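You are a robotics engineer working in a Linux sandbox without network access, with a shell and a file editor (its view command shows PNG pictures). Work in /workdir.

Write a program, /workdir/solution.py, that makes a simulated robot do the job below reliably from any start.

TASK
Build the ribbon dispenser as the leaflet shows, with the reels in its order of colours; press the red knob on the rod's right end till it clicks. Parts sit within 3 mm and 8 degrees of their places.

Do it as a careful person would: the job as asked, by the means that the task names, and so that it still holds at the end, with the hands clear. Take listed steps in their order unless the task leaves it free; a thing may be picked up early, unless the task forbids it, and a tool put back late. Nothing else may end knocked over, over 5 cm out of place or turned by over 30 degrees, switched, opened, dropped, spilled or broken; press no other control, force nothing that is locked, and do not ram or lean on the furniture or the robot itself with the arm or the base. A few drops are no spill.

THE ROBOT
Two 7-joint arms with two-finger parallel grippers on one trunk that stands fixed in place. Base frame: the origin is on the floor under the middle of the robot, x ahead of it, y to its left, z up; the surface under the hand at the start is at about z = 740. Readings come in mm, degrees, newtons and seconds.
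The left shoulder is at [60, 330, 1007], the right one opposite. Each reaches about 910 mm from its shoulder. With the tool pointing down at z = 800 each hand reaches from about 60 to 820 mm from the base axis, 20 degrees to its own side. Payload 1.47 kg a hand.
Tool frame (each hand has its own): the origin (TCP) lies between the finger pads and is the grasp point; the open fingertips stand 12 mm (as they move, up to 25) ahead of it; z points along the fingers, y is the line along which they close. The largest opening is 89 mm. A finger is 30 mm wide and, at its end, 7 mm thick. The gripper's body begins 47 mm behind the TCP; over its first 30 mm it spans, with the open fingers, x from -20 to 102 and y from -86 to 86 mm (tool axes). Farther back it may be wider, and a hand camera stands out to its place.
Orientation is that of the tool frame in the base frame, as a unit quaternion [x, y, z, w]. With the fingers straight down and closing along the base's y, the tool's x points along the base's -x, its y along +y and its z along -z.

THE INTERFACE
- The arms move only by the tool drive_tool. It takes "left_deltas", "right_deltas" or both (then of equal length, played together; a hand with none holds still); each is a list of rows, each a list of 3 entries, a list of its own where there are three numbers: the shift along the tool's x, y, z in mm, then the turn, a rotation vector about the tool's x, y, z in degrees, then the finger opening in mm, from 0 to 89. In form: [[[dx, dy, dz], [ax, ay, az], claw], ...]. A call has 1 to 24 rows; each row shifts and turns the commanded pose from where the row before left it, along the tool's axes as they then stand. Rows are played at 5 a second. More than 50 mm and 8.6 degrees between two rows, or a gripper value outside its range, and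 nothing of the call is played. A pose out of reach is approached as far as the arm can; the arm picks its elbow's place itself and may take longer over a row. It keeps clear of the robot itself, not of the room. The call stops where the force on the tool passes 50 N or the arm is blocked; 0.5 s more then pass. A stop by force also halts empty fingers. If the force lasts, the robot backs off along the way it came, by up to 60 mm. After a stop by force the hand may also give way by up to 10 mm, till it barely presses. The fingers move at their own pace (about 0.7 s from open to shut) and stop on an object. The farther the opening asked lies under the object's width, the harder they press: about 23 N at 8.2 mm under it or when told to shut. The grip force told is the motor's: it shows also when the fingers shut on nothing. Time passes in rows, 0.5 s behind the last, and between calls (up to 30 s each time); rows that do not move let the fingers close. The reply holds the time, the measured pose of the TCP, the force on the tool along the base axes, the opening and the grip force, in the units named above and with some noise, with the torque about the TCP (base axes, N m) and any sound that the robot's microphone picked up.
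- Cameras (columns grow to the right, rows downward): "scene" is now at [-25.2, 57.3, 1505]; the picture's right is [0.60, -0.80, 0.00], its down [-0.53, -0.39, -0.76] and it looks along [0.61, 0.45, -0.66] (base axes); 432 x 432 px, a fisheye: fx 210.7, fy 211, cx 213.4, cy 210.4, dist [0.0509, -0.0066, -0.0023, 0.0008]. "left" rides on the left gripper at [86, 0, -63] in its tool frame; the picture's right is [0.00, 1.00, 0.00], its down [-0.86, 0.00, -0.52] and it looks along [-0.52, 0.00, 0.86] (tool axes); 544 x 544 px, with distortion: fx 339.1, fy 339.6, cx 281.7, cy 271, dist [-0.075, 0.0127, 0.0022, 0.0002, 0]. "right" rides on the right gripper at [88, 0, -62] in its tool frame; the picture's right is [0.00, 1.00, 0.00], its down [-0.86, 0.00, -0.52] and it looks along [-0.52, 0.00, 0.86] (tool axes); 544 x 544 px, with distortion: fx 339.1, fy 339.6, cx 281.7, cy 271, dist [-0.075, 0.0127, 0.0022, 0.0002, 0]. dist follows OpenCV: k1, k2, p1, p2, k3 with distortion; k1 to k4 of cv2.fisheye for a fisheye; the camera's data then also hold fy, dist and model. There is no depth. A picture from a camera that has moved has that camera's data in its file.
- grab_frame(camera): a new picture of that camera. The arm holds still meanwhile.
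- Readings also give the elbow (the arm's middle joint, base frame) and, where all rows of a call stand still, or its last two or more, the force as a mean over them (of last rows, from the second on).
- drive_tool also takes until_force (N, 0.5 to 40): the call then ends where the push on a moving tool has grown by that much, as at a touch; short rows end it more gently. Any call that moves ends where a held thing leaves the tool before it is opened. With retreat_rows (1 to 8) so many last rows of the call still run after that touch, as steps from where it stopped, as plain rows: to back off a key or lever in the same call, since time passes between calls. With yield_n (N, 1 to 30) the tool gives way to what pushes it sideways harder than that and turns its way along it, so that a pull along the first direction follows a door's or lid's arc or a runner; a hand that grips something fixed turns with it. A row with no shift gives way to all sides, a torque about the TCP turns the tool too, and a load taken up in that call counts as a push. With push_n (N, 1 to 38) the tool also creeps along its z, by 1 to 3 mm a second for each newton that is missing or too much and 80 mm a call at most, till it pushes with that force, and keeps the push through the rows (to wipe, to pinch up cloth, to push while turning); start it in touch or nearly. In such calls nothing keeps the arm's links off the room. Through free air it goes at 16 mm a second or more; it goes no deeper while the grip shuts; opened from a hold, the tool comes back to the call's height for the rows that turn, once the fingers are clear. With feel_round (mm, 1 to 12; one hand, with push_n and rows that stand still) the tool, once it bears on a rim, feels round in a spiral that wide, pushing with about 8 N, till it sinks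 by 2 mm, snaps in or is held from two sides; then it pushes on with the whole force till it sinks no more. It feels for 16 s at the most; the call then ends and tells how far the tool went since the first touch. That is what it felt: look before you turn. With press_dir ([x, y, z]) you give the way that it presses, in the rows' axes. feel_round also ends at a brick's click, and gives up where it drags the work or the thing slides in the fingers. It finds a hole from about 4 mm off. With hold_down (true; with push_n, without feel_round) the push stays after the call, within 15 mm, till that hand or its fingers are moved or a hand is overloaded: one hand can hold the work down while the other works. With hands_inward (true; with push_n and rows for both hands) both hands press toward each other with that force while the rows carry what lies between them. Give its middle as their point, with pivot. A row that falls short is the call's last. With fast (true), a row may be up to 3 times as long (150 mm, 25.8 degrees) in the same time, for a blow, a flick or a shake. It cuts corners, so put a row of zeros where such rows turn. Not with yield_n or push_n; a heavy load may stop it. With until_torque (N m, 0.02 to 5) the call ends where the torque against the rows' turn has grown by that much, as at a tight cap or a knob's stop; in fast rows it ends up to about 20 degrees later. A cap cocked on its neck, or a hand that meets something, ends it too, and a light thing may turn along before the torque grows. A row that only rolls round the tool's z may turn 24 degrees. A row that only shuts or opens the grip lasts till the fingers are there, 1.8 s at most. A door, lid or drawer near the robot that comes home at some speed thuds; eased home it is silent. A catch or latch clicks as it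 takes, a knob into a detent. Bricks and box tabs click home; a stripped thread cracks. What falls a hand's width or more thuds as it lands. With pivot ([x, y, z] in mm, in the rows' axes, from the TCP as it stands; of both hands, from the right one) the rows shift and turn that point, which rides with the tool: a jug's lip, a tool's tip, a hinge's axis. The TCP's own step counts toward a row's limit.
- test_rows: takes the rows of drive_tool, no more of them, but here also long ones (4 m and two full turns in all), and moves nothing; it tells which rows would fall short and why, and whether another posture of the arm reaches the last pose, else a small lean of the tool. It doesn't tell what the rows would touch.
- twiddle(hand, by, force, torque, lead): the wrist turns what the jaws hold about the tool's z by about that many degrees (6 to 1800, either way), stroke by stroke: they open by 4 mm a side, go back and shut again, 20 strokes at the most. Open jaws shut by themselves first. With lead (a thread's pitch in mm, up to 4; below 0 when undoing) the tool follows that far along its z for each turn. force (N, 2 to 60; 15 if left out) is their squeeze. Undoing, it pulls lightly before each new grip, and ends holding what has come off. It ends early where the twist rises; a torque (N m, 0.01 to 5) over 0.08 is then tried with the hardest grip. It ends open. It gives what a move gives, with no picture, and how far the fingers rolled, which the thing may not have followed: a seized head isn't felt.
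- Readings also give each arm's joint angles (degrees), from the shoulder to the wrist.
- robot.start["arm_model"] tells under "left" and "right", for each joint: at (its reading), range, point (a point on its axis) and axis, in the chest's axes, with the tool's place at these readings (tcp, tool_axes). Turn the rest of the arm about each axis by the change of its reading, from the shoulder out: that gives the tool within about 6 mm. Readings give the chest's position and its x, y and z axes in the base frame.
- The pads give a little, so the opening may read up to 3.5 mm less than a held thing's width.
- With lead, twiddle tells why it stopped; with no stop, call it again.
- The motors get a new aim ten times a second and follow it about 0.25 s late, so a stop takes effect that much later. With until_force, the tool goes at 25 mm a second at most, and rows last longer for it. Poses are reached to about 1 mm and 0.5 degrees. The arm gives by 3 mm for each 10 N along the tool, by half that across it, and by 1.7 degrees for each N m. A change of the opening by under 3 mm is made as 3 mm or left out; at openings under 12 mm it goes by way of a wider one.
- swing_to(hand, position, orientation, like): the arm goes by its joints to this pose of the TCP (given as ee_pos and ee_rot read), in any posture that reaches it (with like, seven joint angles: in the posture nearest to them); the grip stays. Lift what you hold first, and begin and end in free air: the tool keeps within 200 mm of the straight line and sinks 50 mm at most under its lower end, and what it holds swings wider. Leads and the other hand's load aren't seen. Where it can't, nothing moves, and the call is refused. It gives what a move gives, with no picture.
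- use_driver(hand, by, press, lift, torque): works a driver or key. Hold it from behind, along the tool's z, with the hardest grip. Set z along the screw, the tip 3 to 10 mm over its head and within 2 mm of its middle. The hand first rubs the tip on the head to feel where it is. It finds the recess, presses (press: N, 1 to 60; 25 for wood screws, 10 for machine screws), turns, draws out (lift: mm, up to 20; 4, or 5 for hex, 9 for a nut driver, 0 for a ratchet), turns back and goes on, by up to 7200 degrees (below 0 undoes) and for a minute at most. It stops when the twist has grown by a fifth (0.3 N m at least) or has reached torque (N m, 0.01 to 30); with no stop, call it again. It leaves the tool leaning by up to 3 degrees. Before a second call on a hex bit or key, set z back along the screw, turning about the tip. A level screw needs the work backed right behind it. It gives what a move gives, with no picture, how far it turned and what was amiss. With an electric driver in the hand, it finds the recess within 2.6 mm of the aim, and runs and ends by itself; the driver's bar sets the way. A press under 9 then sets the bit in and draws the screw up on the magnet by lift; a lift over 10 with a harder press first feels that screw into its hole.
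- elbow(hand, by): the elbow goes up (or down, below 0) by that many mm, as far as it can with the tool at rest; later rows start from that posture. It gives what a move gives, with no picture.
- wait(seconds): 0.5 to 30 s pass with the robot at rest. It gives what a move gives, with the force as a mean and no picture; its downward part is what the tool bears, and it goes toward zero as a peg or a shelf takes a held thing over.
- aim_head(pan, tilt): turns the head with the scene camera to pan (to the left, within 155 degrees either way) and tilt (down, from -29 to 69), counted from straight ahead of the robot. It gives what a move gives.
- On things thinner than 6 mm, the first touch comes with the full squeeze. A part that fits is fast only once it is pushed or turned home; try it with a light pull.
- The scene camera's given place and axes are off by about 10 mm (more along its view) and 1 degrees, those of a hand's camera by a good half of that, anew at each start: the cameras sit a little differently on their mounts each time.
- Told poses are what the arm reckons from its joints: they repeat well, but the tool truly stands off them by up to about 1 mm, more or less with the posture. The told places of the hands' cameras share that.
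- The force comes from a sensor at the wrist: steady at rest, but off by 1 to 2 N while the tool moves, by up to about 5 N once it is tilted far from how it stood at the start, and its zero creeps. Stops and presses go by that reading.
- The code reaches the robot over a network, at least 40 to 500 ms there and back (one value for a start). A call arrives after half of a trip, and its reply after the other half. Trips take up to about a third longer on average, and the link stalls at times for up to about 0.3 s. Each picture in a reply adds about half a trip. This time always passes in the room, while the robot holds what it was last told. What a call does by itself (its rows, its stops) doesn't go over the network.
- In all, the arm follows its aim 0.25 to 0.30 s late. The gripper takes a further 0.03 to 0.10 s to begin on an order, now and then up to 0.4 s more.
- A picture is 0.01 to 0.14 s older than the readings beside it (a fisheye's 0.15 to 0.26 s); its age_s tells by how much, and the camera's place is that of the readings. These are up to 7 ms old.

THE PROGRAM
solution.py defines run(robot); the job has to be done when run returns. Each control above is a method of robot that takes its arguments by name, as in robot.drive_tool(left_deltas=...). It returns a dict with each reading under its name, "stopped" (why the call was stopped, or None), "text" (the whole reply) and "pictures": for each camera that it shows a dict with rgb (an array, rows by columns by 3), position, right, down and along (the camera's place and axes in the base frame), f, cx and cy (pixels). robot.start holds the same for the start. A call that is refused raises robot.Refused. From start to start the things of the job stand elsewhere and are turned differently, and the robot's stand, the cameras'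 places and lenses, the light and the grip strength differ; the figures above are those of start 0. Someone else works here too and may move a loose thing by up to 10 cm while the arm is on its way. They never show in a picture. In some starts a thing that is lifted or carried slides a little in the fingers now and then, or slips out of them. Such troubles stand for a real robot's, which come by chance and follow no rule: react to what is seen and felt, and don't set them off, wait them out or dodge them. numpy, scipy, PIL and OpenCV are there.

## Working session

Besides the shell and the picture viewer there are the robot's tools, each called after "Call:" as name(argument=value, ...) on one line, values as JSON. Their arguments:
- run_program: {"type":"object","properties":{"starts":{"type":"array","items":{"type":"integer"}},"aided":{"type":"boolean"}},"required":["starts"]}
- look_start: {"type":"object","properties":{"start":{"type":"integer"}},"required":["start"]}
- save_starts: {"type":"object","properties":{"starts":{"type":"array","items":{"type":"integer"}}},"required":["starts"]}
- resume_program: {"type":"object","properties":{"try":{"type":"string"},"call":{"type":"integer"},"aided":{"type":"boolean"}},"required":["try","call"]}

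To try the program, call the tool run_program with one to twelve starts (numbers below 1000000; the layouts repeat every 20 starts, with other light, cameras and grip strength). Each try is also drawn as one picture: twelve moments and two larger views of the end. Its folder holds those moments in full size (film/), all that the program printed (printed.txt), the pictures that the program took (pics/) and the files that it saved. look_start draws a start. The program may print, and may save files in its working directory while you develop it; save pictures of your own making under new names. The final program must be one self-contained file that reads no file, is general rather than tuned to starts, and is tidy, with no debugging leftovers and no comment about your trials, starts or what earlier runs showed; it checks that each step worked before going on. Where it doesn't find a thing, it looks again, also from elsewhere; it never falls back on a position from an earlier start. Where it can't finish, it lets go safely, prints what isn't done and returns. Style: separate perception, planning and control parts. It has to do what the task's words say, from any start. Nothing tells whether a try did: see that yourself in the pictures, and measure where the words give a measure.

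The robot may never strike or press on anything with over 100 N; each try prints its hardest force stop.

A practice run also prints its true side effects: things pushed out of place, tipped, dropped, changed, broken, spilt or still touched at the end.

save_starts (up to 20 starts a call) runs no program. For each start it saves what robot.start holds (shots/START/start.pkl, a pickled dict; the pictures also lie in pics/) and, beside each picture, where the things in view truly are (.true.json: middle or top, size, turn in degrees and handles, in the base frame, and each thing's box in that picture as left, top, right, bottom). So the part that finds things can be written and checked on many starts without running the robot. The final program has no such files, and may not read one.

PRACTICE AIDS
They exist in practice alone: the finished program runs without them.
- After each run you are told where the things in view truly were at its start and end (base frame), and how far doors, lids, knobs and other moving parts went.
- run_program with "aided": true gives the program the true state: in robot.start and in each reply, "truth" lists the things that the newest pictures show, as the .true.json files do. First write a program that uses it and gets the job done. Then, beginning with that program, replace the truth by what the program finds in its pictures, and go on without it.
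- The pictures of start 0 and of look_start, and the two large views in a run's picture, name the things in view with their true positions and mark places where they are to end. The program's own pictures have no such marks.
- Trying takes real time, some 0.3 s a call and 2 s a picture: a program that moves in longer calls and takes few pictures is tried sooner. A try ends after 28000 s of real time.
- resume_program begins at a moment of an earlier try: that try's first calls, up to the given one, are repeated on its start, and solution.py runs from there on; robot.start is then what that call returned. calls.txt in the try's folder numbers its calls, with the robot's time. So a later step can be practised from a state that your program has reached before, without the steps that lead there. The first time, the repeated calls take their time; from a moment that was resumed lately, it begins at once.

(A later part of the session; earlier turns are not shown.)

```bash
cd /workdir; cat src/a_*.py src/b_*.py
```

```text
"""Builds the ribbon dispenser with two arms.

Parts: geometry, models, perception, planning, control, and the job itself.
Lengths are in mm, angles in degrees, poses are 4 x 4 matrices in the base frame.
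"""
import copy
import functools
import itertools

import cv2
import numpy as np
from scipy.spatial import cKDTree
from scipy.spatial.transform import Rotation

# ---------------------------------------------------------------------------
# Geometry
# ---------------------------------------------------------------------------

UP = np.array([0.0, 0.0, 1.0])


def shift(x=0.0, y=0.0, z=0.0):
    pose = np.eye(4)
    pose[:3, 3] = x, y, z
    return pose


def turn(x=0.0, y=0.0, z=0.0):
    """The turn by a rotation vector."""
    pose = np.eye(4)
    pose[:3, :3] = Rotation.from_rotvec([x, y, z], degrees=True).as_matrix()
    return pose


def twist(six):
    return shift(*six[:3]) @ turn(*six[3:6])


def twists(sixes):
    poses = np.tile(np.eye(4), (len(sixes), 1, 1))
    poses[:, :3, :3], poses[:, :3, 3] = Rotation.from_rotvec(sixes[:, 3:], degrees=True).as_matrix(), sixes[:, :3]
    return poses


def untwist(pose):
    return np.r_[pose[:3, 3], Rotation.from_matrix(pose[:3, :3]).as_rotvec(degrees=True)]


def frame(origin, x, z):
    """The pose with this z axis and an x axis as near to the given one as can be."""
    z = unit(z)
    y = unit(np.cross(z, x))
    pose = shift(*origin)
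    pose[:3, :3] = np.column_stack([np.cross(y, z), y, z])
    return pose


def inverse(pose):
    out = np.eye(4)
    out[:3, :3] = pose[:3, :3].T
    out[:3, 3] = -pose[:3, :3].T @ pose[:3, 3]
    return out


def carry(pose, points):
    return np.asarray(points, float) @ pose[:3, :3].T + pose[:3, 3]


def carry_all(poses, points):
    return points @ np.swapaxes(poses[..., :3, :3], -1, -2) + poses[..., None, :3, 3]


def rolled(poses, toward):
    """The poses turned about their x axes, till their z axes point as nearly as they can this way."""
    out = poses.copy()
    out[..., :3, 1] = unit(np.cross(toward + 1e-6, poses[..., :3, 0]))
    out[..., :3, 2] = np.cross(poses[..., :3, 0], out[..., :3, 1])
    return out


def unit(vector):
    vector = np.asarray(vector, float)
    return vector / np.maximum(np.linalg.norm(vector, axis=-1, keepdims=True), 1e-12)


def wrap(angle):
    return (angle + 180.0) % 360.0 - 180.0


def yaw_of(pose):
    return float(np.degrees(np.arctan2(pose[1, 0], pose[0, 0])))


def angle_between(a, b):
    return float(np.degrees(np.arccos(np.clip(unit(a) @ unit(b), -1.0, 1.0))))


def apart(a, b):
    """Distance and angle between two poses."""
    six = untwist(inverse(a) @ b)
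    return float(np.linalg.norm(six[:3])), float(np.linalg.norm(six[3:]))


def blend(a, b, share):
    """The pose that lies this share of the way from a to b."""
    return a @ twist(share * untwist(inverse(a) @ b))



# ---------------------------------------------------------------------------
# Models: the shapes of the things, and of the hand
# ---------------------------------------------------------------------------

PITCH = 31.0          # from slot to slot on the board
SLOT_Y = 11.0         # the slots lie this far behind the board's middle
SLOT_FLOOR = 4.0
BOARD_TOP = 14.0
RIB_TOP = 21.0
AXLE_Z = 44.0         # the rod's height over the table
CHEEK_FACE = 80.5     # the cheeks' outer faces, from the board's middle
BAR_Y, BAR_Z = -31.0, 27.0
ROD_HALF = 96.5
ROD_NECK = -79.5      # where the rod's head meets its shaft
KNOB_HALF = 9.5
FINGER_HALF = 16.0    # half a finger's width


class Box:
    """A box between two corners, given in the frame pose."""

    def __init__(self, low, high, pose=np.eye(4)):
        self.low, self.high = np.minimum(low, high).astype(float), np.maximum(low, high).astype(float)
        self.pose = pose

    def at(self, pose, margin=0.0):
        return Box(self.low - margin, self.high + margin, pose @ self.pose)

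    def gap(self, points):
        """How far the points are outside; below zero, inside."""
        local = carry(inverse(self.pose), points)
        over = np.maximum(self.low - local, local - self.high)
        return np.linalg.norm(np.maximum(over, 0.0), axis=-1) + np.minimum(over.max(axis=-1), 0.0)

    def crossing(self, points, eye):
        """Where the lines from the points to the eye enter and leave the box, and their ways."""
        back = inverse(self.pose)
        points = carry(back, points)
        way = carry(back, eye) - points
        length = np.linalg.norm(way, axis=1)
        way = way / length[:, None] + 1e-9
        a, b = (self.low - points) / way, (self.high - points) / way
        enter = np.maximum(np.minimum(a, b).max(axis=1), 0.6)
        return enter, np.minimum(np.maximum(a, b).min(axis=1), length), way

    def hides(self, points, eye):
        enter, leave, _ = self.crossing(points, eye)
        return leave > enter

    def lattice(self, spacing):
        axes = [np.linspace(a, b, int(np.ceil((b - a) / spacing)) + 1) for a, b in zip(self.low, self.high)]
        return np.stack(np.meshgrid(*axes), axis=-1).reshape(-1, 3)

    def centreline(self):
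        return carry(self.pose, np.linspace(0, 1, 25)[:, None] * [0, 0, self.high[2]])

    def skin(self, spacing):
        points = self.lattice(spacing)
        outside = (np.isclose(points, self.low) | np.isclose(points, self.high)).any(axis=1)
        return carry(self.pose, points[outside])


class Shape:
    """A rigid shape: its creases, its solid, boxes that enclose it, and its flanks if it is round about x."""

    def __init__(self, creases, solid, boxes, flanks=()):
        self.solid, self.boxes, self.flanks = solid, boxes, flanks
        self.hull = Box(np.min([box.low for box in boxes], axis=0), np.max([box.high for box in boxes], axis=0))
        self.middle = (self.hull.low + self.hull.high) / 2
        samples = [self.sample(crease) for crease in creases]
        self.points, self.tangents = (np.vstack(column) for column in zip(*samples))
        lattice = self.hull.lattice(2.0)
        steps = np.vstack([np.eye(3), -np.eye(3)]) * 1.5
        deep = np.all([solid(*(lattice + step).T) & (self.hull.gap(lattice + step) < 0) for step in steps], axis=0)
        self.core = np.random.default_rng(0).permutation(lattice[deep])[:300]
        self.skin = np.vstack([box.skin(6.0) for box in boxes])

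    @staticmethod
    def sample(line, spacing=2.0):
        line = np.asarray(line, float)
        legs = np.diff(line, axis=0)
        run = np.r_[0.0, np.cumsum(np.linalg.norm(legs, axis=1))]
        count = max(1, int(run[-1] / spacing))
        at = (np.arange(count) + 0.5) / count * run[-1]
        leg = np.searchsorted(run, at) - 1
        return line[leg] + unit(legs[leg]) * (at - run[leg])[:, None], unit(legs[leg])

    def edges(self, eye):
        """Points on the creases and on the outline seen from the eye, with their tangents."""
        samples = [(self.points, self.tangents)]
        distance, side = np.hypot(eye[1], eye[2]), np.arctan2(eye[2], eye[1])
        for (x0, r0), (x1, r1) in self.flanks:
            share = (r0 + (r1 - r0) / (x1 - x0) * (eye[0] - x0)) / max(distance, 1e-6)
            if abs(share) < 1:
                for angle in side + np.arccos(share) * np.array([-1, 1]):
                    c, s = np.cos(angle), np.sin(angle)
                    samples.append(self.sample([(x0, r0 * c, r0 * s), (x1, r1 * c, r1 * s)]))
        return tuple(np.vstack(column) for column in zip(*samples))

    def hides(self, points, eye):
        enter, leave, way = self.hull.crossing(points, eye)
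        hidden = leave > enter
        depth = enter[hidden, None] + (leave - enter)[hidden, None] * np.linspace(0.03, 0.99, 28) ** 1.4
        probes = points[hidden, None] + way[hidden, None] * depth[..., None]
        hidden[hidden] = self.solid(*np.moveaxis(probes, -1, 0)).any(axis=1)
        return hidden


def rectangle(x0, x1, y0, y1, z):
    corners = [(x0, y0, z), (x1, y0, z), (x1, y1, z), (x0, y1, z)]
    return [[corners[i - 1], corners[i]] for i in range(4)]


def circle(x, radius, z=0.0):
    angle = np.linspace(0, 2 * np.pi, 73)
    return np.column_stack([np.full(73, x), radius * np.cos(angle), z + radius * np.sin(angle)])


def board_shape():
    """x runs from left to right, y to the back, z up from the table."""
    creases = rectangle(-92, 92, -45, 45, BOARD_TOP)
    for x in PITCH * (np.arange(6) - 2.5):
        creases += rectangle(x - 3.5, x + 3.5, SLOT_Y - 22.5, SLOT_Y + 22.5, BOARD_TOP)
    for x, side in itertools.product(PITCH * (np.arange(5) - 2), (-1, 1)):
        creases += rectangle(x - 11, x + 11, SLOT_Y + 16 * side, SLOT_Y + 22 * side, RIB_TOP)

    def solid(x, y, z):
        u, v = np.abs(x - PITCH * np.clip(np.round(x / PITCH), -2, 2)), np.abs(y - SLOT_Y)
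        slot = (np.abs(u - PITCH / 2) < 3.6) & (v < 22.6)
        rib = (u < 10.9) & (v > 16.1) & (v < 21.9) & (z < RIB_TOP - 0.1)
        return (z < BOARD_TOP - 0.1) & (np.abs(x) < 91.9) & (np.abs(y) < 44.9) & ~slot | rib

    return Shape(creases, solid, [Box([-92, -45, 0], [92, 45, BOARD_TOP]),
                                  Box([-73, SLOT_Y - 22, BOARD_TOP], [73, SLOT_Y + 22, RIB_TOP])])


def holder_shape(x, y, top, posts):
    def solid(a, b, c):
        return (np.abs(a) < x - 0.1) & (np.abs(b) < y - 0.1) & (c < top - 0.1)

    return Shape(rectangle(-x, x, -y, y, top) + rectangle(-x, x, -y, y, 0.0), solid,
                 [Box([-x, -y, 0], [x, y, top])] + posts)


def plate_shape(arm):
    """A divider, or with its arm toward -y a cheek. x runs through it, z up from the middle of its foot."""
    first = np.arctan2(-26, 22) + np.arccos(14 / np.hypot(26, 22))
    angle = np.linspace(first, np.pi - first, 25)
    arc = np.column_stack([14 * np.cos(angle), 40 + 14 * np.sin(angle)])
    rest = [(-22, 14), (-22, 0)]
    boxes = [Box([-3, -22, 0], [3, 22, 24]), Box([-3, -19, 24], [3, 19, 36]), Box([-3, -15, 36], [3, 15, 54])]
    if arm:
        rest = [(-19.8, 21.7), (-29.5, 29.3), (-37.4, 29.3), (-37.4, 19), (-46.6, 19), (-46.6, 29.3),
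                (-52, 29.3), (-52, 10.6), (-22, 10.6), (-22, 0)]
        boxes.append(Box([-3, -52, 10.6], [3, -19, 29.3]))
    corners = [arc[-1], *rest, (22, 0), (22, 14), arc[0]]
    creases = [[(-2.9, *corner), (2.9, *corner)] for corner in rest[1:] + [(22, 0)]]
    for x in (-2.9, 2.9):
        creases += [[(x, *a), (x, *b)] for a, b in zip(corners, corners[1:])]
        creases += [np.column_stack([np.full(len(arc), x), arc]), circle(x, 5, 40)]
    face = np.zeros((560, 760), np.uint8)
    cv2.fillPoly(face, [np.round((np.vstack([arc, corners[1:-1]]) + [53, 1]) * 10).astype(np.int32)], 1)
    cv2.circle(face, (530, 410), 50, 0, -1)
    face = cv2.erode(face, np.ones((5, 5))) > 0

    def solid(x, y, z):
        row, column = np.clip(z * 10 + 10.5, 0, 559).astype(int), np.clip(y * 10 + 530.5, 0, 759).astype(int)
        return face[row, column] & (np.abs(x) < 2.8)

    return Shape(creases, solid, boxes)


def round_shape(profile, rings, flanks, boxes, bore=0.0):
    """A shape that is round about x; profile and rings are pairs of x and radius."""
    xs, radii = np.array(profile, float).T

    def solid(x, y, z):
        radius = np.hypot(y, z)
        return (radius < np.interp(x, xs, radii) - 0.12) & (radius >= bore) & (x > xs[0] + 0.1) & (x < xs[-1] - 0.1)

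    return Shape([circle(*ring) for ring in rings], solid, [Box([a, -r, -r], [b, r, r]) for a, b, r in boxes], flanks)


def reel_shape():
    profile = [(-11, 28), (-9.5, 28), (-9.49, 26.5), (9.49, 26.5), (9.5, 28), (11, 28)]
    rings = [(x, r) for x in (-11, 11) for r in (28, 22, 12, 7)] + profile[2:4]
    shape = round_shape(profile, rings, [profile[2:4]], [(-11, 11, 28)], bore=7.1)
    shape.boxes = [Box([-11, -y, -z], [11, y, z]) for y, z in ((28, 10), (26, 20), (20, 26), (10, 28))]
    shape.skin = np.vstack([circle(x, 28)[::3] for x in (-11, 0, 11)])
    return shape


def rod_shape():
    """The head lies toward -x."""
    profile = [(-96.5, 8), (-93.5, 11), (-81, 11), (ROD_NECK, 9.5), (ROD_NECK + 0.01, 4), (94, 4), (ROD_HALF, 2)]
    return round_shape(profile, profile, [profile[i:i + 2] for i in (0, 1, 4, 5)],
                       [(-ROD_HALF, ROD_NECK, 11), (ROD_NECK, ROD_HALF, 4)])


def knob_shape():
    """The bore opens toward -x."""
    profile = [(-KNOB_HALF, 9), (-7.5, 11), (6.5, 11), (KNOB_HALF, 8)]
    return round_shape(profile, profile + [(-KNOB_HALF, 5.2)], [profile[1:3], profile[2:4]],
                       [(-KNOB_HALF, KNOB_HALF, 11)])


def bar_shape():
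    profile = [(-86.5, 6.5), (-83.5, 6.5), (-83.49, 3.8), (83.49, 3.8), (83.5, 6.5), (86.5, 6.5)]
    return round_shape(profile, profile[:2] + profile[4:], [profile[i:i + 2] for i in (0, 2, 4)],
                       [(-86.5, -83.5, 6.5), (-83.5, 83.5, 4), (83.5, 86.5, 6.5)])


def fingers_shape():
    """The dark outline that the open fingers show to their own camera, in the tool frame."""
    creases, boxes = [], []
    for side in (-1, 1):
        inner, outer = 45.2 * side, 52.1 * side
        creases += [[(-16, inner, 7.7), (-16, inner, -21.9)], [(-12, inner, 11.7), (12, inner, 11.7)],
                    [(16, outer, 8.1), (16, outer, -3.9)], [(14, 47.2 * side, 12.3), (14, 50.7 * side, 12.3)]]
        boxes.append(Box([-16, inner, -30], [16, outer, 12.3]))
    return Shape(creases, lambda x, y, z: np.zeros(np.shape(x), bool), boxes)


SHAPES = {
    "board": board_shape(),
    "reel holder": holder_shape(128, 28, 8, [Box([-122, -24, 8], [122, 24, 15])]),
    "plate holder": holder_shape(112, 32, 14, []),
    "rod holder": holder_shape(75, 45, 8, [Box([x, y, 8], [x + 12, y + 18, 25]) for x in (-63, 51) for y in (-41, 23)]),
    "cheek": plate_shape(arm=True),
    "divider": plate_shape(arm=False),
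    "reel": reel_shape(),
    "rod": rod_shape(),
    "knob": knob_shape(),
    "bar": bar_shape(),
    "fingers": fingers_shape(),
}

# The seats of each holder: the kinds of part that a seat may hold, and the seat's place.
SEATS = {
    "reel holder": [(("reel",), shift(54.0 * (i - 2), 0, 38)) for i in range(5)],
    "plate holder": [(("divider", "cheek"), shift(37.6 * (i - 2.5), 0, 4)) for i in range(6)],
    "rod holder": [(("rod",), shift(-2, 32, 24)), (("knob",), shift(0, 0, 19)), (("bar",), shift(0, -32, 24))],
}


def fingertip(opening):
    """How far the fingertips stand ahead of the TCP."""
    return np.sqrt(55.0 ** 2 - (opening / 2 - 8.9) ** 2) - 30.0


def hand_boxes(opening):
    """Boxes that enclose a hand, in its tool frame: first the fingers, last the camera and the wrist."""
    tip, half = fingertip(opening), opening / 2
    boxes = []
    for y0, y1, z0, z1, x in ((half, half + 7.5, tip - 10, tip, FINGER_HALF),
                              (half, half + 12.5, tip - 42, tip - 10, FINGER_HALF),
                              (half - 6, half + 20, tip - 58, tip - 38, 18),
                              (0, max(50, half + 40), -80, tip - 54, 18)):
        boxes += [Box([-x, y0 * side, z0], [x, y1 * side, z1]) for side in (-1, 1)]
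    return boxes + [Box([-38, -52, -165], [38, 52, -47]), Box([-66, -21, -136], [-38, 21, -84]),
                    Box([38, -26, -110], [106, 26, -47]), Box([-52, -52, -300], [52, 52, -165])]
```

```bash
cd /workdir; cat src/c_*.py
```

```text
# ---------------------------------------------------------------------------
# Perception, first half: pictures, and fitting shapes to their edges
# ---------------------------------------------------------------------------

HANDS = ("left", "right")
CAMERA_MOUNT = frame([86.5, 0.0, -62.8], [0, 1, 0], [-0.5165, 0.0, 0.8563])
WOOD = (160, 128, 90)


class Link:
    """A pose that a fit may change. It is expected at mean, give or take spread (three shifts, three turns)."""

    def __init__(self, pose=np.eye(4), spread=(0, 0, 0, 0, 0, 0)):
        self.pose, self.mean, self.spread = pose, pose, np.array(spread, float)

    def strayed(self):
        return untwist(inverse(self.mean) @ self.pose)

    def nudge(self, step):
        self.pose = self.pose @ twist(step)


class Lens:
    """How a lens departs from its data: focal length (per cent), centre (pixels), distortion (per cent)."""

    def __init__(self):
        self.error, self.spread = np.zeros(4), np.array([0.3, 1.5, 1.5, 0.1])

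    def strayed(self):
        return self.error

    def nudge(self, step):
        self.error = self.error + step


def pose_of(chain):
    return functools.reduce(np.matmul, [link.pose for link in chain])


class Thing:
    """A thing and its pose on its parent, which is another thing or a hand."""

    def __init__(self, kind, parent, pose, spread):
        self.kind, self.shape, self.colour = kind, SHAPES.get(kind), None
        self.put(parent, pose, spread)

    def put(self, parent, pose, spread):
        self.parent, self.link = parent, Link(pose, spread)

    def chain(self, tools):
        if self.parent in HANDS:
            return tools[self.parent] + [self.link]
        return (self.parent.chain(tools) if self.parent else []) + [self.link]

    def in_hand(self):
        return self.parent in HANDS or self.parent is not None and self.parent.in_hand()

    def pose(self, tools=None):
        return pose_of(self.chain(tools))


def edge_field(image):
    """For each pixel the way of its edge as cosine and sine of twice the angle, scaled by how clear the edge is."""
    smooth = cv2.GaussianBlur(image.astype(np.float32), (0, 0), 0.8)
    gx, gy = (cv2.Sobel(smooth, cv2.CV_32F, *order, scale=0.125) for order in ((1, 0), (0, 1)))
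    field = cv2.GaussianBlur(np.dstack([(gx * gx - gy * gy).sum(axis=2), 2 * (gx * gy).sum(axis=2)]), (0, 0), 0.8)
    return field / (np.linalg.norm(field, axis=2, keepdims=True) + 60.0)


def doubled(directions):
    x, y = np.moveaxis(directions, -1, 0)
    return np.stack([x * x - y * y, 2 * x * y], axis=-1)


def pick(image, pixels):
    """The image's values at an array of rows by columns of pixels."""
    return cv2.remap(image, pixels.astype(np.float32), None, cv2.INTER_LINEAR)


def hsv(rgb):
    return cv2.cvtColor(rgb.astype(np.float32) / 255, cv2.COLOR_RGB2HSV)


def balance(rgb):
    """The picture with its colour cast and exposure evened out by the wood that it shows."""
    hue, saturation, brightness = np.moveaxis(hsv(rgb[::4, ::4]), -1, 0)
    wood = rgb[::4, ::4][(hue > 20) & (hue < 52) & (saturation > 0.22) & (saturation < 0.7) & (brightness > 0.3)]
    gain = np.array(WOOD) / np.median(wood, axis=0) if len(wood) > 300 else 1.0
    return np.clip(cv2.GaussianBlur(rgb, (0, 0), 0.6) * gain, 0, 255).astype(np.uint8)


class View:
    """A picture of a hand's camera, with the chains of links that lead to both tools as they then stood."""

    def __init__(self, picture, hand, mount, lens, tools, openings):
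        self.picture, self.hand, self.lens, self.tools, self.openings = picture, hand, lens, tools, openings
        self.chain = tools[hand] + [mount]
        self.rgb = np.ascontiguousarray(picture["rgb"])
        self.light = cv2.GaussianBlur(self.rgb.astype(np.float32) ** 2 / 255, (0, 0), 0.6)
        self.field = edge_field(self.rgb)
        self.balanced = balance(self.rgb)

    @property
    def eye(self):
        return pose_of(self.chain)[:3, 3]

    def moved(self, tools, openings):
        """This view as it would be with the hands at other poses; good only for asking what it shows."""
        view = copy.copy(self)
        view.tools, view.openings = {hand: [Link(pose)] for hand, pose in tools.items()}, openings
        view.chain = view.tools[self.hand] + self.chain[-1:]
        return view

    def project(self, points, lens_step=0.0):
        data, error = self.picture, self.lens.error + lens_step
        k1, k2, p1, p2, k3 = data["dist"]
        x, y, z = np.moveaxis(carry(inverse(pose_of(self.chain)), points), -1, 0)
        x, y = x / np.maximum(z, 1e-3), y / np.maximum(z, 1e-3)
        rr = np.minimum(x * x + y * y, 4.0)
        radial = 1 + rr * (k1 + error[3] / 100 + rr * (k2 + rr * k3))
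        u = x * radial + 2 * p1 * x * y + p2 * (rr + 2 * x * x)
        v = y * radial + p1 * (rr + 2 * y * y) + 2 * p2 * x * y
        zoom = 1 + error[0] / 100
        pixels = np.stack([u * data["f"] * zoom + data["cx"] + error[1],
                           v * data["fy"] * zoom + data["cy"] + error[2]], axis=-1)
        return np.where(rr[..., None] < 4.0, pixels, -100.0)

    def shows(self, points, things=(), hands=HANDS):
        """Which points lie in the picture, with none of these things and hands before them."""
        pixels, eye = self.project(points), self.eye
        seen = np.all((pixels > 4) & (pixels < np.array(self.rgb.shape[1::-1]) - 5), axis=1)
        for hand in hands:
            boxes = hand_boxes(self.openings[hand])
            for box in boxes[:-2] if hand == self.hand else boxes:
                seen[seen] = ~box.at(pose_of(self.tools[hand]), 0.7).hides(points[seen], eye)
        for thing in things:
            back = inverse(thing.pose(self.tools))
            seen[seen] = ~thing.shape.hides(carry(back, points[seen]), carry(back, eye))
        return seen

    def colours(self, points):
        """Hue (degrees), saturation and brightness (0 to 1) where the points appear."""
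        return hsv(pick(self.balanced, self.project(points).reshape(-1, 1, 2)))[:, 0]

    def flatten(self, points):
        """The picture laid on a grid of points, and where on it something is seen."""
        coarse = points[::3, ::3]
        seen = self.shows(coarse.reshape(-1, 3)).reshape(coarse.shape[:2]).astype(np.uint8)
        seen = cv2.resize(cv2.erode(seen, np.ones((3, 3))), points.shape[1::-1], interpolation=cv2.INTER_NEAREST)
        return pick(self.balanced, self.project(points)), seen > 0


class Trace:
    """The edge points of a thing that a view ought to show."""

    def __init__(self, view, thing, others):
        self.view, self.thing, self.chain = view, thing, thing.chain(view.tools)
        pose = pose_of(self.chain)
        points, tangents = thing.shape.edges(carry(inverse(pose), view.eye))
        if thing.kind == "fingers":
            seen = view.shows(carry(pose, points), hands=()) & (thing.parent == view.hand)
        else:
            seen = view.shows(carry(pose, points), {thing, *others})
        self.points, self.tangents = points[seen], tangents[seen]
        self.trust = np.ones(len(self.points))

    def project(self, poses=None):
        """The points in the base frame and in the picture, and the edges' normals there."""
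        poses = pose_of(self.chain) if poses is None else poses
        points = carry_all(poses, self.points)
        pixels = self.view.project(points)
        along = unit(self.view.project(carry_all(poses, self.points + 0.2 * self.tangents)) - pixels)
        return points, pixels, along[..., ::-1] * [-1, 1]

    def measure(self, reach):
        """How far the picture's edges lie off the points along the normals, and how clear they are."""
        _, pixels, normals = self.project()
        steps = np.arange(-reach - 1, reach + 1.01, 0.5)
        line = pixels[:, None] + steps[None, :, None] * normals[:, None]
        along = (normals[:, ::-1] * [1, -1])[:, None]
        light = np.mean([pick(self.view.light, line + side * along) for side in (-1.2, 0, 1.2)], axis=0)
        slope = np.linalg.norm(light[:, 2:] - light[:, :-2], axis=2)
        shade = np.sqrt(255 * np.maximum(light, 0))
        contrast = np.linalg.norm(shade[:, 2:] - shade[:, :-2], axis=2)
        peak = (slope[:, 1:-1] >= slope[:, :-2]) & (slope[:, 1:-1] > slope[:, 2:])
        merit = peak * slope[:, 1:-1] * np.exp(-2 * (steps[2:-2] / reach) ** 2)
        row, best = np.arange(len(pixels)), merit.argmax(axis=1) + 1
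        before, top, after = slope[row, best - 1], slope[row, best], slope[row, best + 1]
        offset = steps[best + 1] + 0.25 * (before - after) / np.minimum(before - 2 * top + after, -1e-6)
        clear = np.clip((contrast[row, best] - 3) / 12, 0, 1) * peak.any(axis=1)
        return np.clip(offset, -reach, reach), clear * self.trust

    def support(self, poses=None):
        """How much edge of the right way the picture has under each point."""
        _, pixels, normals = self.project(poses)
        field = pick(self.view.field, pixels.reshape(-1, len(self.points), 2)).reshape(pixels.shape)
        return (field * doubled(normals)).sum(axis=-1)

    def jacobian(self, columns, width):
        points, pixels, normals = self.project()

        def rate(moved):
            return ((moved - pixels) * normals).sum(axis=1) / 0.1

        pull = np.column_stack([rate(self.view.project(points + 0.1 * axis)) for axis in np.eye(3)])
        rows = np.zeros((len(points), width))
        for chain, sign in ((self.chain, 1), (self.view.chain, -1)):
            for depth, link in enumerate(chain):
                if link in columns:
                    pose = pose_of(chain[:depth + 1])
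                    local = pull @ pose[:3, :3]
                    lever = np.radians(np.cross(carry(inverse(pose), points), local))
                    rows[:, columns[link]] += sign * np.hstack([local, lever])
        if self.view.lens in columns:
            rows[:, columns[self.view.lens]] = np.column_stack(
                [rate(self.view.project(points, 0.1 * axis)) for axis in np.eye(4)])
        return rows


def traces_of(views, things, others):
    """The traces of the things in the views. Edges that run close beside others are hardly trusted."""
    found = []
    for view in views:
        traces = [trace for trace in (Trace(view, thing, others) for thing in things) if len(trace.points) > 2]
        if not traces:
            continue
        _, pixels, normals = (np.vstack(column) for column in zip(*(trace.project() for trace in traces)))
        a, b = cKDTree(pixels).query_pairs(5, output_type="ndarray").T
        across = np.abs(((pixels[a] - pixels[b]) * normals[a]).sum(axis=1))
        crowded = (np.abs((normals[a] * normals[b]).sum(axis=1)) > 0.95) & (across > 0.7) & (across < 3)
        trust = np.ones(len(pixels))
        trust[np.r_[a[crowded], b[crowded]]] = 0.1
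        for trace, share in zip(traces, np.split(trust, np.cumsum([len(trace.points) for trace in traces]))):
            trace.trust = share
        found += traces
    return found


def fit(traces, free, reaches):
    """Changes the free links and lenses till the traces lie on the pictures' edges, seeking ever nearer."""
    if not traces:
        return
    free = list(dict.fromkeys(free))
    ends = np.cumsum([len(item.spread) for item in free])
    columns = {item: slice(end - len(item.spread), end) for item, end in zip(free, ends)}
    stiffness = 1 / np.maximum(np.concatenate([item.spread for item in free]), 1e-4) ** 2
    for reach in reaches:
        offset, clear = (np.concatenate(column) for column in zip(*(trace.measure(reach) for trace in traces)))
        rows = np.vstack([trace.jacobian(columns, ends[-1]) for trace in traces])
        strayed = np.concatenate([item.strayed() for item in free])
        step = np.zeros(ends[-1])
        for scale in reach / np.array([2.0, 3.0, 4.0, 4.0]):
            weighted = rows.T * (clear / (1 + ((offset - rows @ step) / scale) ** 2) ** 2)
            step = np.linalg.solve(weighted @ rows + np.diag(stiffness), weighted @ offset - stiffness * strayed)
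        for item in free:
            item.nudge(step[columns[item]])


def sweep(traces, link, spans, steps):
    """Sets the link to the pose on a grid about it (six spans and steps) where the traces have most support."""
    axes = [np.arange(-int(span / step), int(span / step) + 1) * step for span, step in zip(spans, steps)]
    sixes = np.array(list(itertools.product(*axes)), float)
    moves = twists(sixes)
    support = -0.01 * np.linalg.norm(sixes / np.maximum(spans, 1e-6), axis=1)
    total = sum(len(trace.points) for trace in traces)
    for trace in traces:
        few = copy.copy(trace)
        stride = max(1, total // 250)
        few.points, few.tangents = trace.points[::stride], trace.tangents[::stride]
        if link in trace.chain:
            pivot = pose_of(trace.chain[:trace.chain.index(link) + 1])
            poses = pivot @ moves @ inverse(pivot) @ pose_of(trace.chain)
        else:
            pivot = pose_of(trace.view.chain)
            poses = pivot @ np.linalg.inv(moves) @ inverse(pivot) @ pose_of(trace.chain)
        support += few.support(poses).sum(axis=1) * stride / total
    link.nudge(sixes[support.argmax()])


def agreement(traces):
    """The share of the traces' points that lie on an edge of the picture."""
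    hits = total = 0.0
    for trace in traces:
        offset, clear = trace.measure(2.5)
        hits += (np.minimum(clear * 2, trace.trust) * (np.abs(offset) < 0.8) * (trace.support() > 0.1)).sum()
        total += trace.trust.sum()
    return hits / (total + 10)
```

```bash
cd /workdir; cat src/d_*.py
```

```text
# ---------------------------------------------------------------------------
# Perception, second half: finding the things and keeping track of them
# ---------------------------------------------------------------------------

CELL = 2.0                      # the mesh of maps of the table
LEAFLET_SLOPE = 60.0
ON_TABLE = (20, 20, 0, 0, 0, 10)
IN_SEAT = {"reel": (2, 0.7, 0.4, 0, 1.5, 2), "divider": (0.5, 0.5, 0.3, 0.5, 1.5, 1),
           "cheek": (0.5, 0.5, 0.3, 0.5, 1.5, 1), "rod": (5, 0.7, 0.5, 0, 0.4, 0.5),
           "knob": (2, 1, 0.5, 0, 2, 4), "bar": (5, 0.7, 0.5, 0, 0.4, 0.5)}
LOOSE = (2, 2, 2, 3, 3, 3)
HALF_TURN = turn(z=180)
COLOURS = ("red", "orange", "yellow", "green", "teal", "blue", "purple")
HUE_BORDERS = (10, 37, 80, 160, 202, 270, 330)
LEAST_AGREEMENT = {"board": 0.4, "cheek": 0.33, "divider": 0.33, "reel": 0.25, "rod": 0.18, "knob": 0.2, "bar": 0.25}


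def is_brown(colour):
    hue, saturation, brightness = np.moveaxis(colour, -1, 0)
    return ((hue < 27) | (hue > 350)) & (saturation > 0.25) & (saturation < 0.75) & (brightness < 0.46)


def is_pale(colour):
    return (colour[..., 1] < 0.25) & (colour[..., 2] > 0.3)


def is_vivid(colour):
    return (colour[..., 1] > 0.66) & (colour[..., 2] > 0.18)


def colour_index(hue):
    return np.searchsorted(HUE_BORDERS, hue) % len(COLOURS)


def has_colour(colour, name):
    """Wood is near to orange and yellow in hue, so these have to be the more saturated."""
    least = 0.68 if name in ("orange", "yellow") else 0.45
    return (colour_index(colour[..., 0]) == COLOURS.index(name)) & (colour[..., 1] > least) & (colour[..., 2] > 0.12)


def suits(colour, part):
    """Whether the part could have this colour. The rod's wood is a little redder than the table's."""
    if part.colour:
        return has_colour(colour, part.colour)
    if part.kind == "rod":
        return (np.abs(colour[..., 0] - 26) < 4) & (np.abs(colour[..., 1] - 0.57) < 0.12) & (colour[..., 2] > 0.35)
    return (colour[..., 1] < 0.3) & (colour[..., 2] > 0.2)


FEATURES = {
    "edges": edge_field,
    "brown": lambda image: is_brown(hsv(image))[..., None],
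    "white": lambda image: is_pale(hsv(image))[..., None] - 0.5,
    "parts": lambda image: (is_vivid(hsv(image)) | is_pale(hsv(image)))[..., None],
}


def patch(x0, x1, y0, y1, weight):
    """Rows of x, y and value, which fill a rectangle and sum to the weight."""
    points = Box([x0, y0, 0], [x1, y1, 0]).lattice(1.0)
    points[:, 2] = weight / len(points)
    return points


def surround(x, y, weight, width=14.0):
    return np.vstack([patch(-x, x, y, y + width, weight * 0.35), patch(-x, x, -y - width, -y, weight * 0.35),
                      patch(x, x + width, -y, y, weight * 0.15), patch(-x - width, -x, -y, y, weight * 0.15)])


def stencil(kind, seats):
    """How a board or holder with parts at these places looks from above: layers of height, feature and rows."""
    shape = SHAPES[kind]
    x, y, _ = shape.hull.high
    if kind == "board":
        top = shape.points[:, 2] == BOARD_TOP
        layers = [(BOARD_TOP, "edges", np.hstack([shape.points[top, :2], shape.tangents[top, :2] * 2 / top.sum()]))]
    else:
        layers = [(8.0, "brown", np.vstack([patch(-x, x, -y, y, 1), surround(x + 4, y + 4, -1)]))]
    spots = [(carry(pose, SHAPES[part].middle * [1, 0, 1]), SHAPES[part].hull.high)
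             for part, pose in seats if part not in ("rod", "bar")]
    if spots:
        rows = [patch(at[0] - size[0], at[0] + size[0], at[1] - size[1] * 0.7, at[1] + size[1] * 0.7, 1 / len(spots))
                for at, size in spots]
        layers.append((spots[0][0][2] + 5, "parts", np.vstack(rows + [surround(x + 10, y + 20, -1)])))
    return layers


LEAFLET_STENCIL = [(0.0, "white", np.vstack([patch(-208, 208, 1, 11, 1), patch(-208, 208, -13, -1, -1),
                                             patch(-232, -214, 1, 11, -0.1), patch(214, 232, 1, 11, -0.1)]))]


def scan(views, table, layers, yaws, count, apart_by=30.0):
    """The best places on the table for a stencil, as pairs of score and pose."""
    x, y = np.meshgrid(np.arange(130, 930, CELL), np.arange(-560, 900, CELL))
    reach = int(max(np.linalg.norm(rows[:, :2], axis=1).max() for _, _, rows in layers) / CELL) + 2
    maps = []
    for height, feature, _ in layers:
        grid = np.dstack([x, y, np.full(x.shape, table + height)])
        flats = [view.flatten(grid) for view in views]
        mean = sum(FEATURES[feature](image) * seen[..., None] for image, seen in flats)
        mean = mean / np.maximum(sum(seen * 1.0 for _, seen in flats), 1)[..., None]
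        maps.append(np.pad(mean.astype(np.float32), ((reach, reach), (reach, reach), (0, 0))))
    best, best_yaw = np.full(x.shape, -np.inf), np.zeros(x.shape)
    for yaw in yaws:
        spin, score = turn(z=yaw)[:2, :2].T, 0.0
        for (_, feature, rows), seen in zip(layers, maps):
            values = rows[:, 2:]
            if feature == "edges":
                values = -doubled(unit(values @ spin)) * np.linalg.norm(values, axis=1, keepdims=True)
            cells = np.round(rows[:, :2] @ spin / CELL).astype(int) + reach
            template = np.zeros((2 * reach + 1, 2 * reach + 1, values.shape[1]), np.float32)
            np.add.at(template, (cells[:, 1], cells[:, 0]), values)
            score = score + cv2.matchTemplate(seen, template, cv2.TM_CCORR)
        best_yaw[score > best] = yaw
        best = np.maximum(best, score)
    found = []
    for _ in range(count):
        cell = np.unravel_index(best.argmax(), best.shape)
        found.append((best[cell], shift(x[cell], y[cell]) @ turn(z=best_yaw[cell])))
        best[np.hypot(x - x[cell], y - y[cell]) < apart_by] = -np.inf
    return found


class Clue(Trace):
    """What a view shows of a lost part: its colour, and edges, as far as the other things don't account for them."""

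    def __init__(self, view, part, others):
        self.view, self.shape = copy.copy(view), part.shape
        points, tangents = part.shape.edges(300 * UP)
        few = np.linspace(0, len(points) - 1, 70).astype(int)
        self.points, self.tangents = points[few], tangents[few]
        self.edges, self.colour = view.field.copy(), suits(hsv(view.balanced), part).astype(np.float32)
        for trace in traces_of([view], others, others):
            for pixel in np.round(trace.project()[1]).astype(int).tolist():
                cv2.circle(self.edges, pixel, 3, (0, 0), -1)
            if trace.thing.colour == part.colour and trace.thing.kind in IN_SEAT:
                cv2.fillConvexPoly(self.colour, cv2.convexHull(trace.project()[1].astype(np.int32)), 0)

    def score(self, poses, scale):
        """How well the part would suit the picture at each of the poses, give or take so many mm."""
        if self.shape.flanks:
            poses = rolled(poses, self.view.eye - poses[:, :3, 3])
        self.view.field = cv2.GaussianBlur(self.edges, (0, 0), scale / 2) * (1 + scale / 5)
        colour = cv2.GaussianBlur(self.colour, (0, 0), scale / 2)
        return (pick(colour, self.view.project(carry_all(poses, self.shape.core[:40]))).mean(axis=1)
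                + 2 * self.support(poses).mean(axis=1))


def strew(shape, points, chance):
    """Poses in which the shape covers the points: most of them level, on a face or upright, the rest anyhow."""
    count = len(points)
    sixes = np.zeros((count, 6))
    sixes[:, 4] = chance.choice([0, 90, -90] if shape.hull.high[0] < 50 else [0], count)
    poses = twists(chance.uniform(-180, 180, (count, 1)) * [0, 0, 0, 0, 0, 1]) @ twists(sixes)
    poses[::3, :3, :3] = Rotation.from_quat(chance.normal(size=(len(poses[::3]), 4))).as_matrix()
    poses[:, :3, 3] = points - np.einsum("nij,nj->ni", poses[:, :3, :3], chance.choice(shape.core, count))
    return poses


def hunt(clues, points, floor):
    """The poses that suit the clues best. Guesses through the points are bettered by trial, in ever finer steps."""
    shape, chance = clues[0].shape, np.random.default_rng(0)
    middle, size = shift(*shape.middle), np.linalg.norm(shape.hull.high - shape.middle)

    def judge(poses, scale):
        poses[:, 2, 3] += np.maximum(floor - carry_all(poses, clues[0].points)[..., 2].min(axis=1), 0)
        return sum(clue.score(poses, scale) for clue in clues)

    poses = strew(shape, chance.choice(points, 12000), chance)
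    scores = judge(poses, 8)
    for scale, count in ((8, 200), (6, 150), (5, 100), (4, 80), (3, 60), (3, 50), (2, 40), (2, 30), (1.5, 30), (1, 30)):
        poses = poses[np.argsort(-scores)[:count]]
        steps = chance.normal(size=(count, 40, 6)) * scale * np.repeat([0.6, 45 / size], 3)
        steps *= chance.choice([0, 0.5, 1, 4], steps.shape, p=[0.35, 0.3, 0.27, 0.08])
        steps[:, 0], steps[:, 1:4] = 0, 180 * np.eye(6)[3:]
        trials = poses[:, None] @ middle @ twists(steps.reshape(-1, 6)).reshape(count, -1, 4, 4) @ inverse(middle)
        scores = judge(trials.reshape(-1, 4, 4), scale).reshape(count, -1)
        poses, scores = trials[np.arange(count), scores.argmax(axis=1)], scores.max(axis=1)
    return poses[np.argsort(-scores)]


class Scene:
    """What the robot knows of its cameras, the table and the things on it."""

    def __init__(self):
        self.mounts = {hand: Link(CAMERA_MOUNT, (8, 8, 10, 0.6, 0.6, 0.6)) for hand in HANDS}
        self.lenses = {hand: Lens() for hand in HANDS}
        self.fingers = [Thing("fingers", hand, np.eye(4), (0.05, 0.05, 0.2, 0, 0, 0)) for hand in HANDS]
        self.table = Thing("table", None, shift(z=740.0), (0, 0, 8, 0, 0, 0))
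        self.things, self.leaflets = [], []
        self.first_views = []

    @property
    def height(self):
        return self.table.pose()[2, 3]

    def all_of(self, *kinds):
        return [thing for thing in self.things if thing.kind in kinds]

    def the(self, kind):
        return next(iter(self.all_of(kind)), None)

    def load(self, carrier):
        return [thing for thing in self.things if thing.parent is carrier]

    def settle(self, views, things, reaches=((5, 3), (2, 2)), also=()):
        """Fits the things to the views and tells for each how well it agrees with them."""
        slack = [link for view in views for chain in view.tools.values() for link in chain[1:]]
        for stage in reaches:
            traces = traces_of(views, things, self.things)
            fit(traces, [thing.link for thing in things] + slack + list(also), stage)
        return {thing: agreement([trace for trace in traces if trace.thing is thing]) for thing in things}

    def best_views(self, views, thing, count):
        """The views that show most of a thing, near ones first."""
        def worth(view):
            points = carry(thing.pose(view.tools), thing.shape.core)
            return view.shows(points).mean() ** 3 / np.linalg.norm(points[0] - view.eye)

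        return sorted(views, key=worth, reverse=True)[:count]

    def core_colours(self, views, thing):
        others = [other for other in self.things if other is not thing]
        found = [np.zeros((0, 3))]
        for view in views:
            points = carry(thing.pose(view.tools), thing.shape.core)
            seen = view.shows(points, others)
            if seen.any():
                found.append(view.colours(points[seen]))
        return np.vstack(found)

    def take_stock(self, views):
        """Finds all things afresh. Returns the kind of one that is missing, or None."""
        self.things = []
        self.sight_cameras(views)
        for kind in ("board", *SEATS):
            if not self.find(views, kind):
                return kind
        self.calibrate(views)
        self.learn_colours(views)
        self.find_leaflets(views)
        if len(self.all_of("cheek")) != 2:
            return "pair of cheeks"
        return None if len({reel.colour for reel in self.all_of("reel")} - {None}) == 5 else "colour of each reel"

    # The cameras

    def sight_cameras(self, views):
        """Finds roughly how each camera sits on its hand, from the open fingers."""
        for fingers in self.fingers:
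            own, mount = [view for view in views if view.hand == fingers.parent], self.mounts[fingers.parent]
            sweep(traces_of(own[:2], [fingers], []), mount, (21, 21, 28, 0, 0, 0), (1.5, 1.5, 2.5, 1, 1, 1))
            fit(traces_of(own, [fingers], []), [mount], (5, 4, 3, 2))

    def calibrate(self, views):
        """Fits cameras, table and things to all views at once."""
        self.first_views = views
        cameras = [*self.mounts.values(), *self.lenses.values(), self.table.link]
        self.settle(views, self.things + self.fingers, ((8, 6, 5, 4), (4, 4, 3, 3)), cameras)
        self.tell_ends(views)
        sharp = [thing for thing in self.things if thing.kind not in SEATS]
        holders = [holder.link for holder in self.all_of(*SEATS)]
        return self.settle(views, sharp + self.fingers, ((3, 3, 2, 2, 2),), cameras + holders)

    # The board and the holders

    def find(self, views, kind):
        """Finds the board or a holder, with what it carries. Tells whether it is there."""
        carrier = self.the(kind)
        new = carrier is None
        if new:
            carrier = Thing(kind, self.table, np.eye(4), ON_TABLE)
            self.things += [carrier] + [Thing(kinds[0], carrier, pose, IN_SEAT[kinds[0]])
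                                        for kinds, pose in SEATS.get(kind, [])]
        load, before = self.load(carrier), carrier.link
        layers = stencil(kind, [(part.kind, part.link.mean) for part in load])
        yaws = np.arange(0, 180 if new and kind != "board" else 360, 4.0)
        tries = []
        for score, pose in scan(views, self.height, layers, yaws, 3):
            if score < 0.3 or tries and score < 0.7 * tries[0][2]:
                break
            for flip in (np.eye(4), shift(y=2 * SLOT_Y) @ HALF_TURN) if kind == "board" else (np.eye(4),):
                carrier.put(self.table, pose @ flip, ON_TABLE)
                tries.append((self.home_in(self.best_views(views, carrier, 3), carrier), carrier.link, score))
        share, carrier.link, _ = max(tries, key=lambda entry: entry[0] + entry[2], default=(0, before, 0))
        if share < 0.25:
            carrier.link = before
            if new:
                self.things = [thing for thing in self.things if thing not in [carrier] + load]
            return False
        if new:
            self.tell_parts(self.best_views(views, carrier, 4), carrier)
        return True

    def home_in(self, views, carrier, span=9.0):
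        """Brings a roughly known carrier and its load on to the edges. Tells the agreement."""
        shares = []
        group = [carrier] + self.load(carrier)
        sweep(traces_of(views, group, self.things), carrier.link, (span, span, 0, 0, 0, 4), (1.5, 1.5, 1, 1, 1, 1))
        for view in views:
            start = carrier.link.pose
            traces = traces_of([view], group, self.things)
            fit(traces, [carrier.link], (6, 4, 3, 2))
            shares.append((agreement(traces), carrier.link.pose))
            carrier.link.pose = start
        share, carrier.link.pose = max(shares, key=lambda entry: entry[0])
        return share

    def tell_parts(self, views, holder):
        """Finds out by their colours which kind of part each seat holds, and where the cheeks' arms are."""
        def share(part, test):
            return test(self.core_colours(views, part)).sum()

        for part in self.load(holder):
            if part.kind == "divider" and share(part, is_vivid) > share(part, is_pale):
                part.kind, part.shape = "cheek", SHAPES["cheek"]
                self.choose_way(part, lambda: share(part, is_vivid))
            elif part.kind == "bar":
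                self.choose_way(holder, lambda: share(part, is_pale))

    @staticmethod
    def choose_way(thing, merit):
        """Turns a thing round if that has more merit."""
        links = [Link(pose, thing.link.spread) for pose in (thing.link.pose, thing.link.pose @ HALF_TURN)]
        merits = []
        for thing.link in links:
            merits.append(merit())
        thing.link = links[int(np.argmax(merits))]

    def tell_ends(self, views):
        """Finds out at which end the rod has its head, and as far as can be seen the knob its bore."""
        rod, knob = self.the("rod"), self.the("knob")

        def merit(part):
            sweep(traces_of(views, [part], self.things), part.link, (12, 0, 0, 0, 0, 0), (1, 1, 1, 1, 1, 1))
            return self.settle(views, [part])[part]

        self.choose_way(rod, lambda: merit(rod))
        self.choose_way(knob, lambda: merit(knob))

    def tell_bore(self, view, knob):
        """Turns the knob round if the face that it shows to the camera is not the one that was expected."""
        pose = knob.pose(view.tools)
        eye = carry(inverse(pose), view.eye)
        x = KNOB_HALF * np.sign(eye[0])
        middle = view.colours(carry(pose, np.vstack([circle(x, radius)[::6] for radius in (1.5, 3, 4.5)])))[:, 2]
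        rim = view.colours(carry(pose, circle(x, 6.7)[::6]))[:, 2]
        if (np.percentile(middle, 20) / np.median(rim) < 0.8) != (x < 0):
            knob.put(knob.parent, knob.link.pose @ HALF_TURN, knob.link.spread)

    def learn_colours(self, views):
        for part in self.all_of("reel", "cheek", "knob"):
            colours = self.core_colours(views, part)
            hues = colours[is_vivid(colours), 0]
            if len(hues):
                part.colour = COLOURS[np.bincount(colour_index(hues)).argmax()]

    # Keeping track

    def confirms(self, views, part, share):
        """Whether a fitted part has both the edges and the colour that it should have."""
        colours = self.core_colours(views, part)
        if len(colours) > 20 and part.kind not in ("board", "rod") and suits(colours, part).mean() < 0.25:
            return False
        return share > LEAST_AGREEMENT[part.kind]

    def follow(self, views, carrier):
        """Fits a carrier and its load anew, if they are still near where they were. Tells whether they are."""
        group = [carrier] + self.load(carrier)
        before = [thing.link.pose for thing in group]
        for span in (0.0, 15.0):
            carrier.put(self.table, before[0], ON_TABLE)
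            if span:
                self.home_in(views, carrier, span)
            fit(traces_of(views, group, self.things), [carrier.link], (6, 4))
            self.settle(views, group, ((3, 2, 2),))
            if agreement(traces_of(views, group, self.things)) > 0.45:
                return True
            for thing, pose in zip(group, before):
                thing.link.pose = pose
        return False

    def sees(self, views, part):
        """Fits a part closely, and if that fails a little farther off. Tells whether it is there."""
        before = part.link
        part.link = copy.copy(before)
        if self.confirms(views, part, self.settle(views, [part], ((5, 4, 3), (2, 2)))[part]):
            return True
        part.link = copy.copy(before)
        level = np.sqrt(np.maximum(1 - part.pose(views[0].tools)[2, :3] ** 2, 0))
        sweep(traces_of(views, [part], self.things), part.link, np.r_[6 * level, 0, 0, 0], (0.8, 0.8, 0.8, 1, 1, 1))
        part.link.mean = part.link.pose
        if self.confirms(views, part, self.settle(views, [part], ((3, 2), (2, 2)))[part] - 0.1):
            return True
        part.link = before
        return False

    def gauge(self, views, part):
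        """Measures how a part sits between the fingers, where it may have slid. Tells whether that worked."""
        before, loose, tries = part.link, part.link.spread > 1.5, []
        down = -part.pose(views[0].tools)[2, :3]
        for span, sunk in ((3.0, 0), (9.0, 6), (9.0, 18)):
            part.put(part.parent, before.pose @ shift(*sunk * down * loose[:3]), before.spread)
            spans, steps = loose * np.array([span] * 3 + [span * 1.7] * 3), np.array([1.0] * 3 + [1.5] * 3)
            if part.shape.hull.high[0] > 50:
                spans[3:], steps[3:] = spans[3:] / 3, steps[3:] / 3
            sweep(traces_of(views, [part], self.things), part.link, spans, steps * (1.3 if sunk else 1))
            part.link.mean = part.link.pose
            share = self.settle(views, [part], ((4, 3), (2, 2)))[part]
            if not sunk and self.confirms(views, part, share - 0.25):
                return True
            if self.confirms(views, part, share):
                tries.append((share - (0.03 if sunk else 0), part.link))
        part.link = max(tries, key=lambda entry: entry[0], default=(0, before))[1]
        return bool(tries)

    def fresh_colour(self, clues, part, spot, reach):
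        """Points about a spot at which the views show a part's colour, where the first views did not."""
        def share(points, masks):
            pixels = [view.project(points.reshape(-1, 100, 3)) for view, _ in masks]
            hits = sum(pick(mask, at) for (_, mask), at in zip(masks, pixels))
            seen = sum(pick(np.ones_like(mask), at) for (_, mask), at in zip(masks, pixels))
            return (hits / np.maximum(seen, 2.5)).ravel()

        chance = np.random.default_rng(0)
        points = chance.normal(size=(300000, 3)) * [reach, reach, 25]
        points = np.column_stack([spot[:2] + points[:, :2], self.height + np.abs(points[:, 2])])
        now = share(points, [(clue.view, clue.colour) for clue in clues])
        best = np.argsort(-now)[:20000]
        points, now = points[best], now[best]
        before = share(points, [(view, suits(hsv(view.balanced), part).astype(np.float32)) for view in self.first_views])
        for carrier in self.all_of(*SEATS):
            before[carrier.shape.hull.at(carrier.pose()).gap(points * [1, 1, 0] + self.height * UP) < 25] = 0
        return points[np.argsort(before - now)[:500]]

    def seek(self, views, part, spot, reach):
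        """Looks for a part that may lie anyhow, about so far from a spot. Leaves it at the likeliest pose, and tells
        whether that is sure."""
        others = [thing for thing in self.things if thing is not part]
        clues = [Clue(view, part, others) for view in views]
        tries, tried = [], []
        for pose in hunt(clues, self.fresh_colour(clues, part, spot, reach), self.height):
            core = carry(pose, part.shape.core)
            if len(tried) < 6 and all(known.query(core)[0].max() > 4 for known in tried):
                tried.append(cKDTree(core))
                part.put(self.table, inverse(self.table.pose()) @ pose, LOOSE)
                near = self.best_views(views, part, 4)
                share = self.settle(near, [part], ((4, 3), (3, 2, 2)))[part]
                merit = np.mean([clue.score(part.pose()[None], 1.0) for clue in clues])
                tries.append((share + merit, self.confirms(near, part, share - 0.12), part.link.pose))
        _, sure, pose = max(tries, key=lambda entry: entry[0])
        part.put(self.table, rolled(pose, UP) if part.shape.flanks else pose, LOOSE)
        return sure

    def bare(self, points):
        """Whether one of the first views showed bare wood at these points on the table."""
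        wood = np.zeros(len(points), bool)
        for view in self.first_views:
            hue, saturation, brightness = view.colours(points).T
            wood |= (view.shows(points) & (np.abs(hue - 33) < 8) & (np.abs(saturation - 0.48) < 0.17)
                     & (brightness > 0.25))
        return wood

    # The leaflets

    def find_leaflets(self, views):
        """Finds the sheets that lean at the back by their lower edges."""
        found = scan(views, self.height, LEAFLET_STENCIL, np.arange(-120, -59, 1.0), 2, apart_by=400.0)
        self.leaflets = [self.table.pose() @ pose @ turn(x=LEAFLET_SLOPE) for score, pose in found if score > 0.06]

    def read_order(self):
        """The reels from left to right, as a leaflet's last panel shows them from above; None if none is read."""
        reels = self.all_of("reel")
        x, y = np.meshgrid(np.arange(65.0, 215.0), np.arange(20.0, 85.0))
        readings = []
        for leaflet, view in itertools.product(self.leaflets, self.first_views):
            image, seen = view.flatten(carry(leaflet, np.dstack([x, y, np.zeros(x.shape)])))
            spots = []
            for reel in reels:
                cover = cv2.blur((has_colour(hsv(image), reel.colour) & seen) * 1.0, (9, 25))
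                best = cover >= cover.max() - 0.05
                spots.append((np.median(x[best]), cover.max()))
            places, covers = np.array(spots).T
            gaps = np.diff(np.sort(places))
            if covers.min() > 0.5 and np.ptp(gaps) < 0.4 * gaps.mean():
                readings.append((covers.min(), np.argsort(places)))
        return [reels[i] for i in max(readings, key=lambda entry: entry[0])[1]] if readings else None
```

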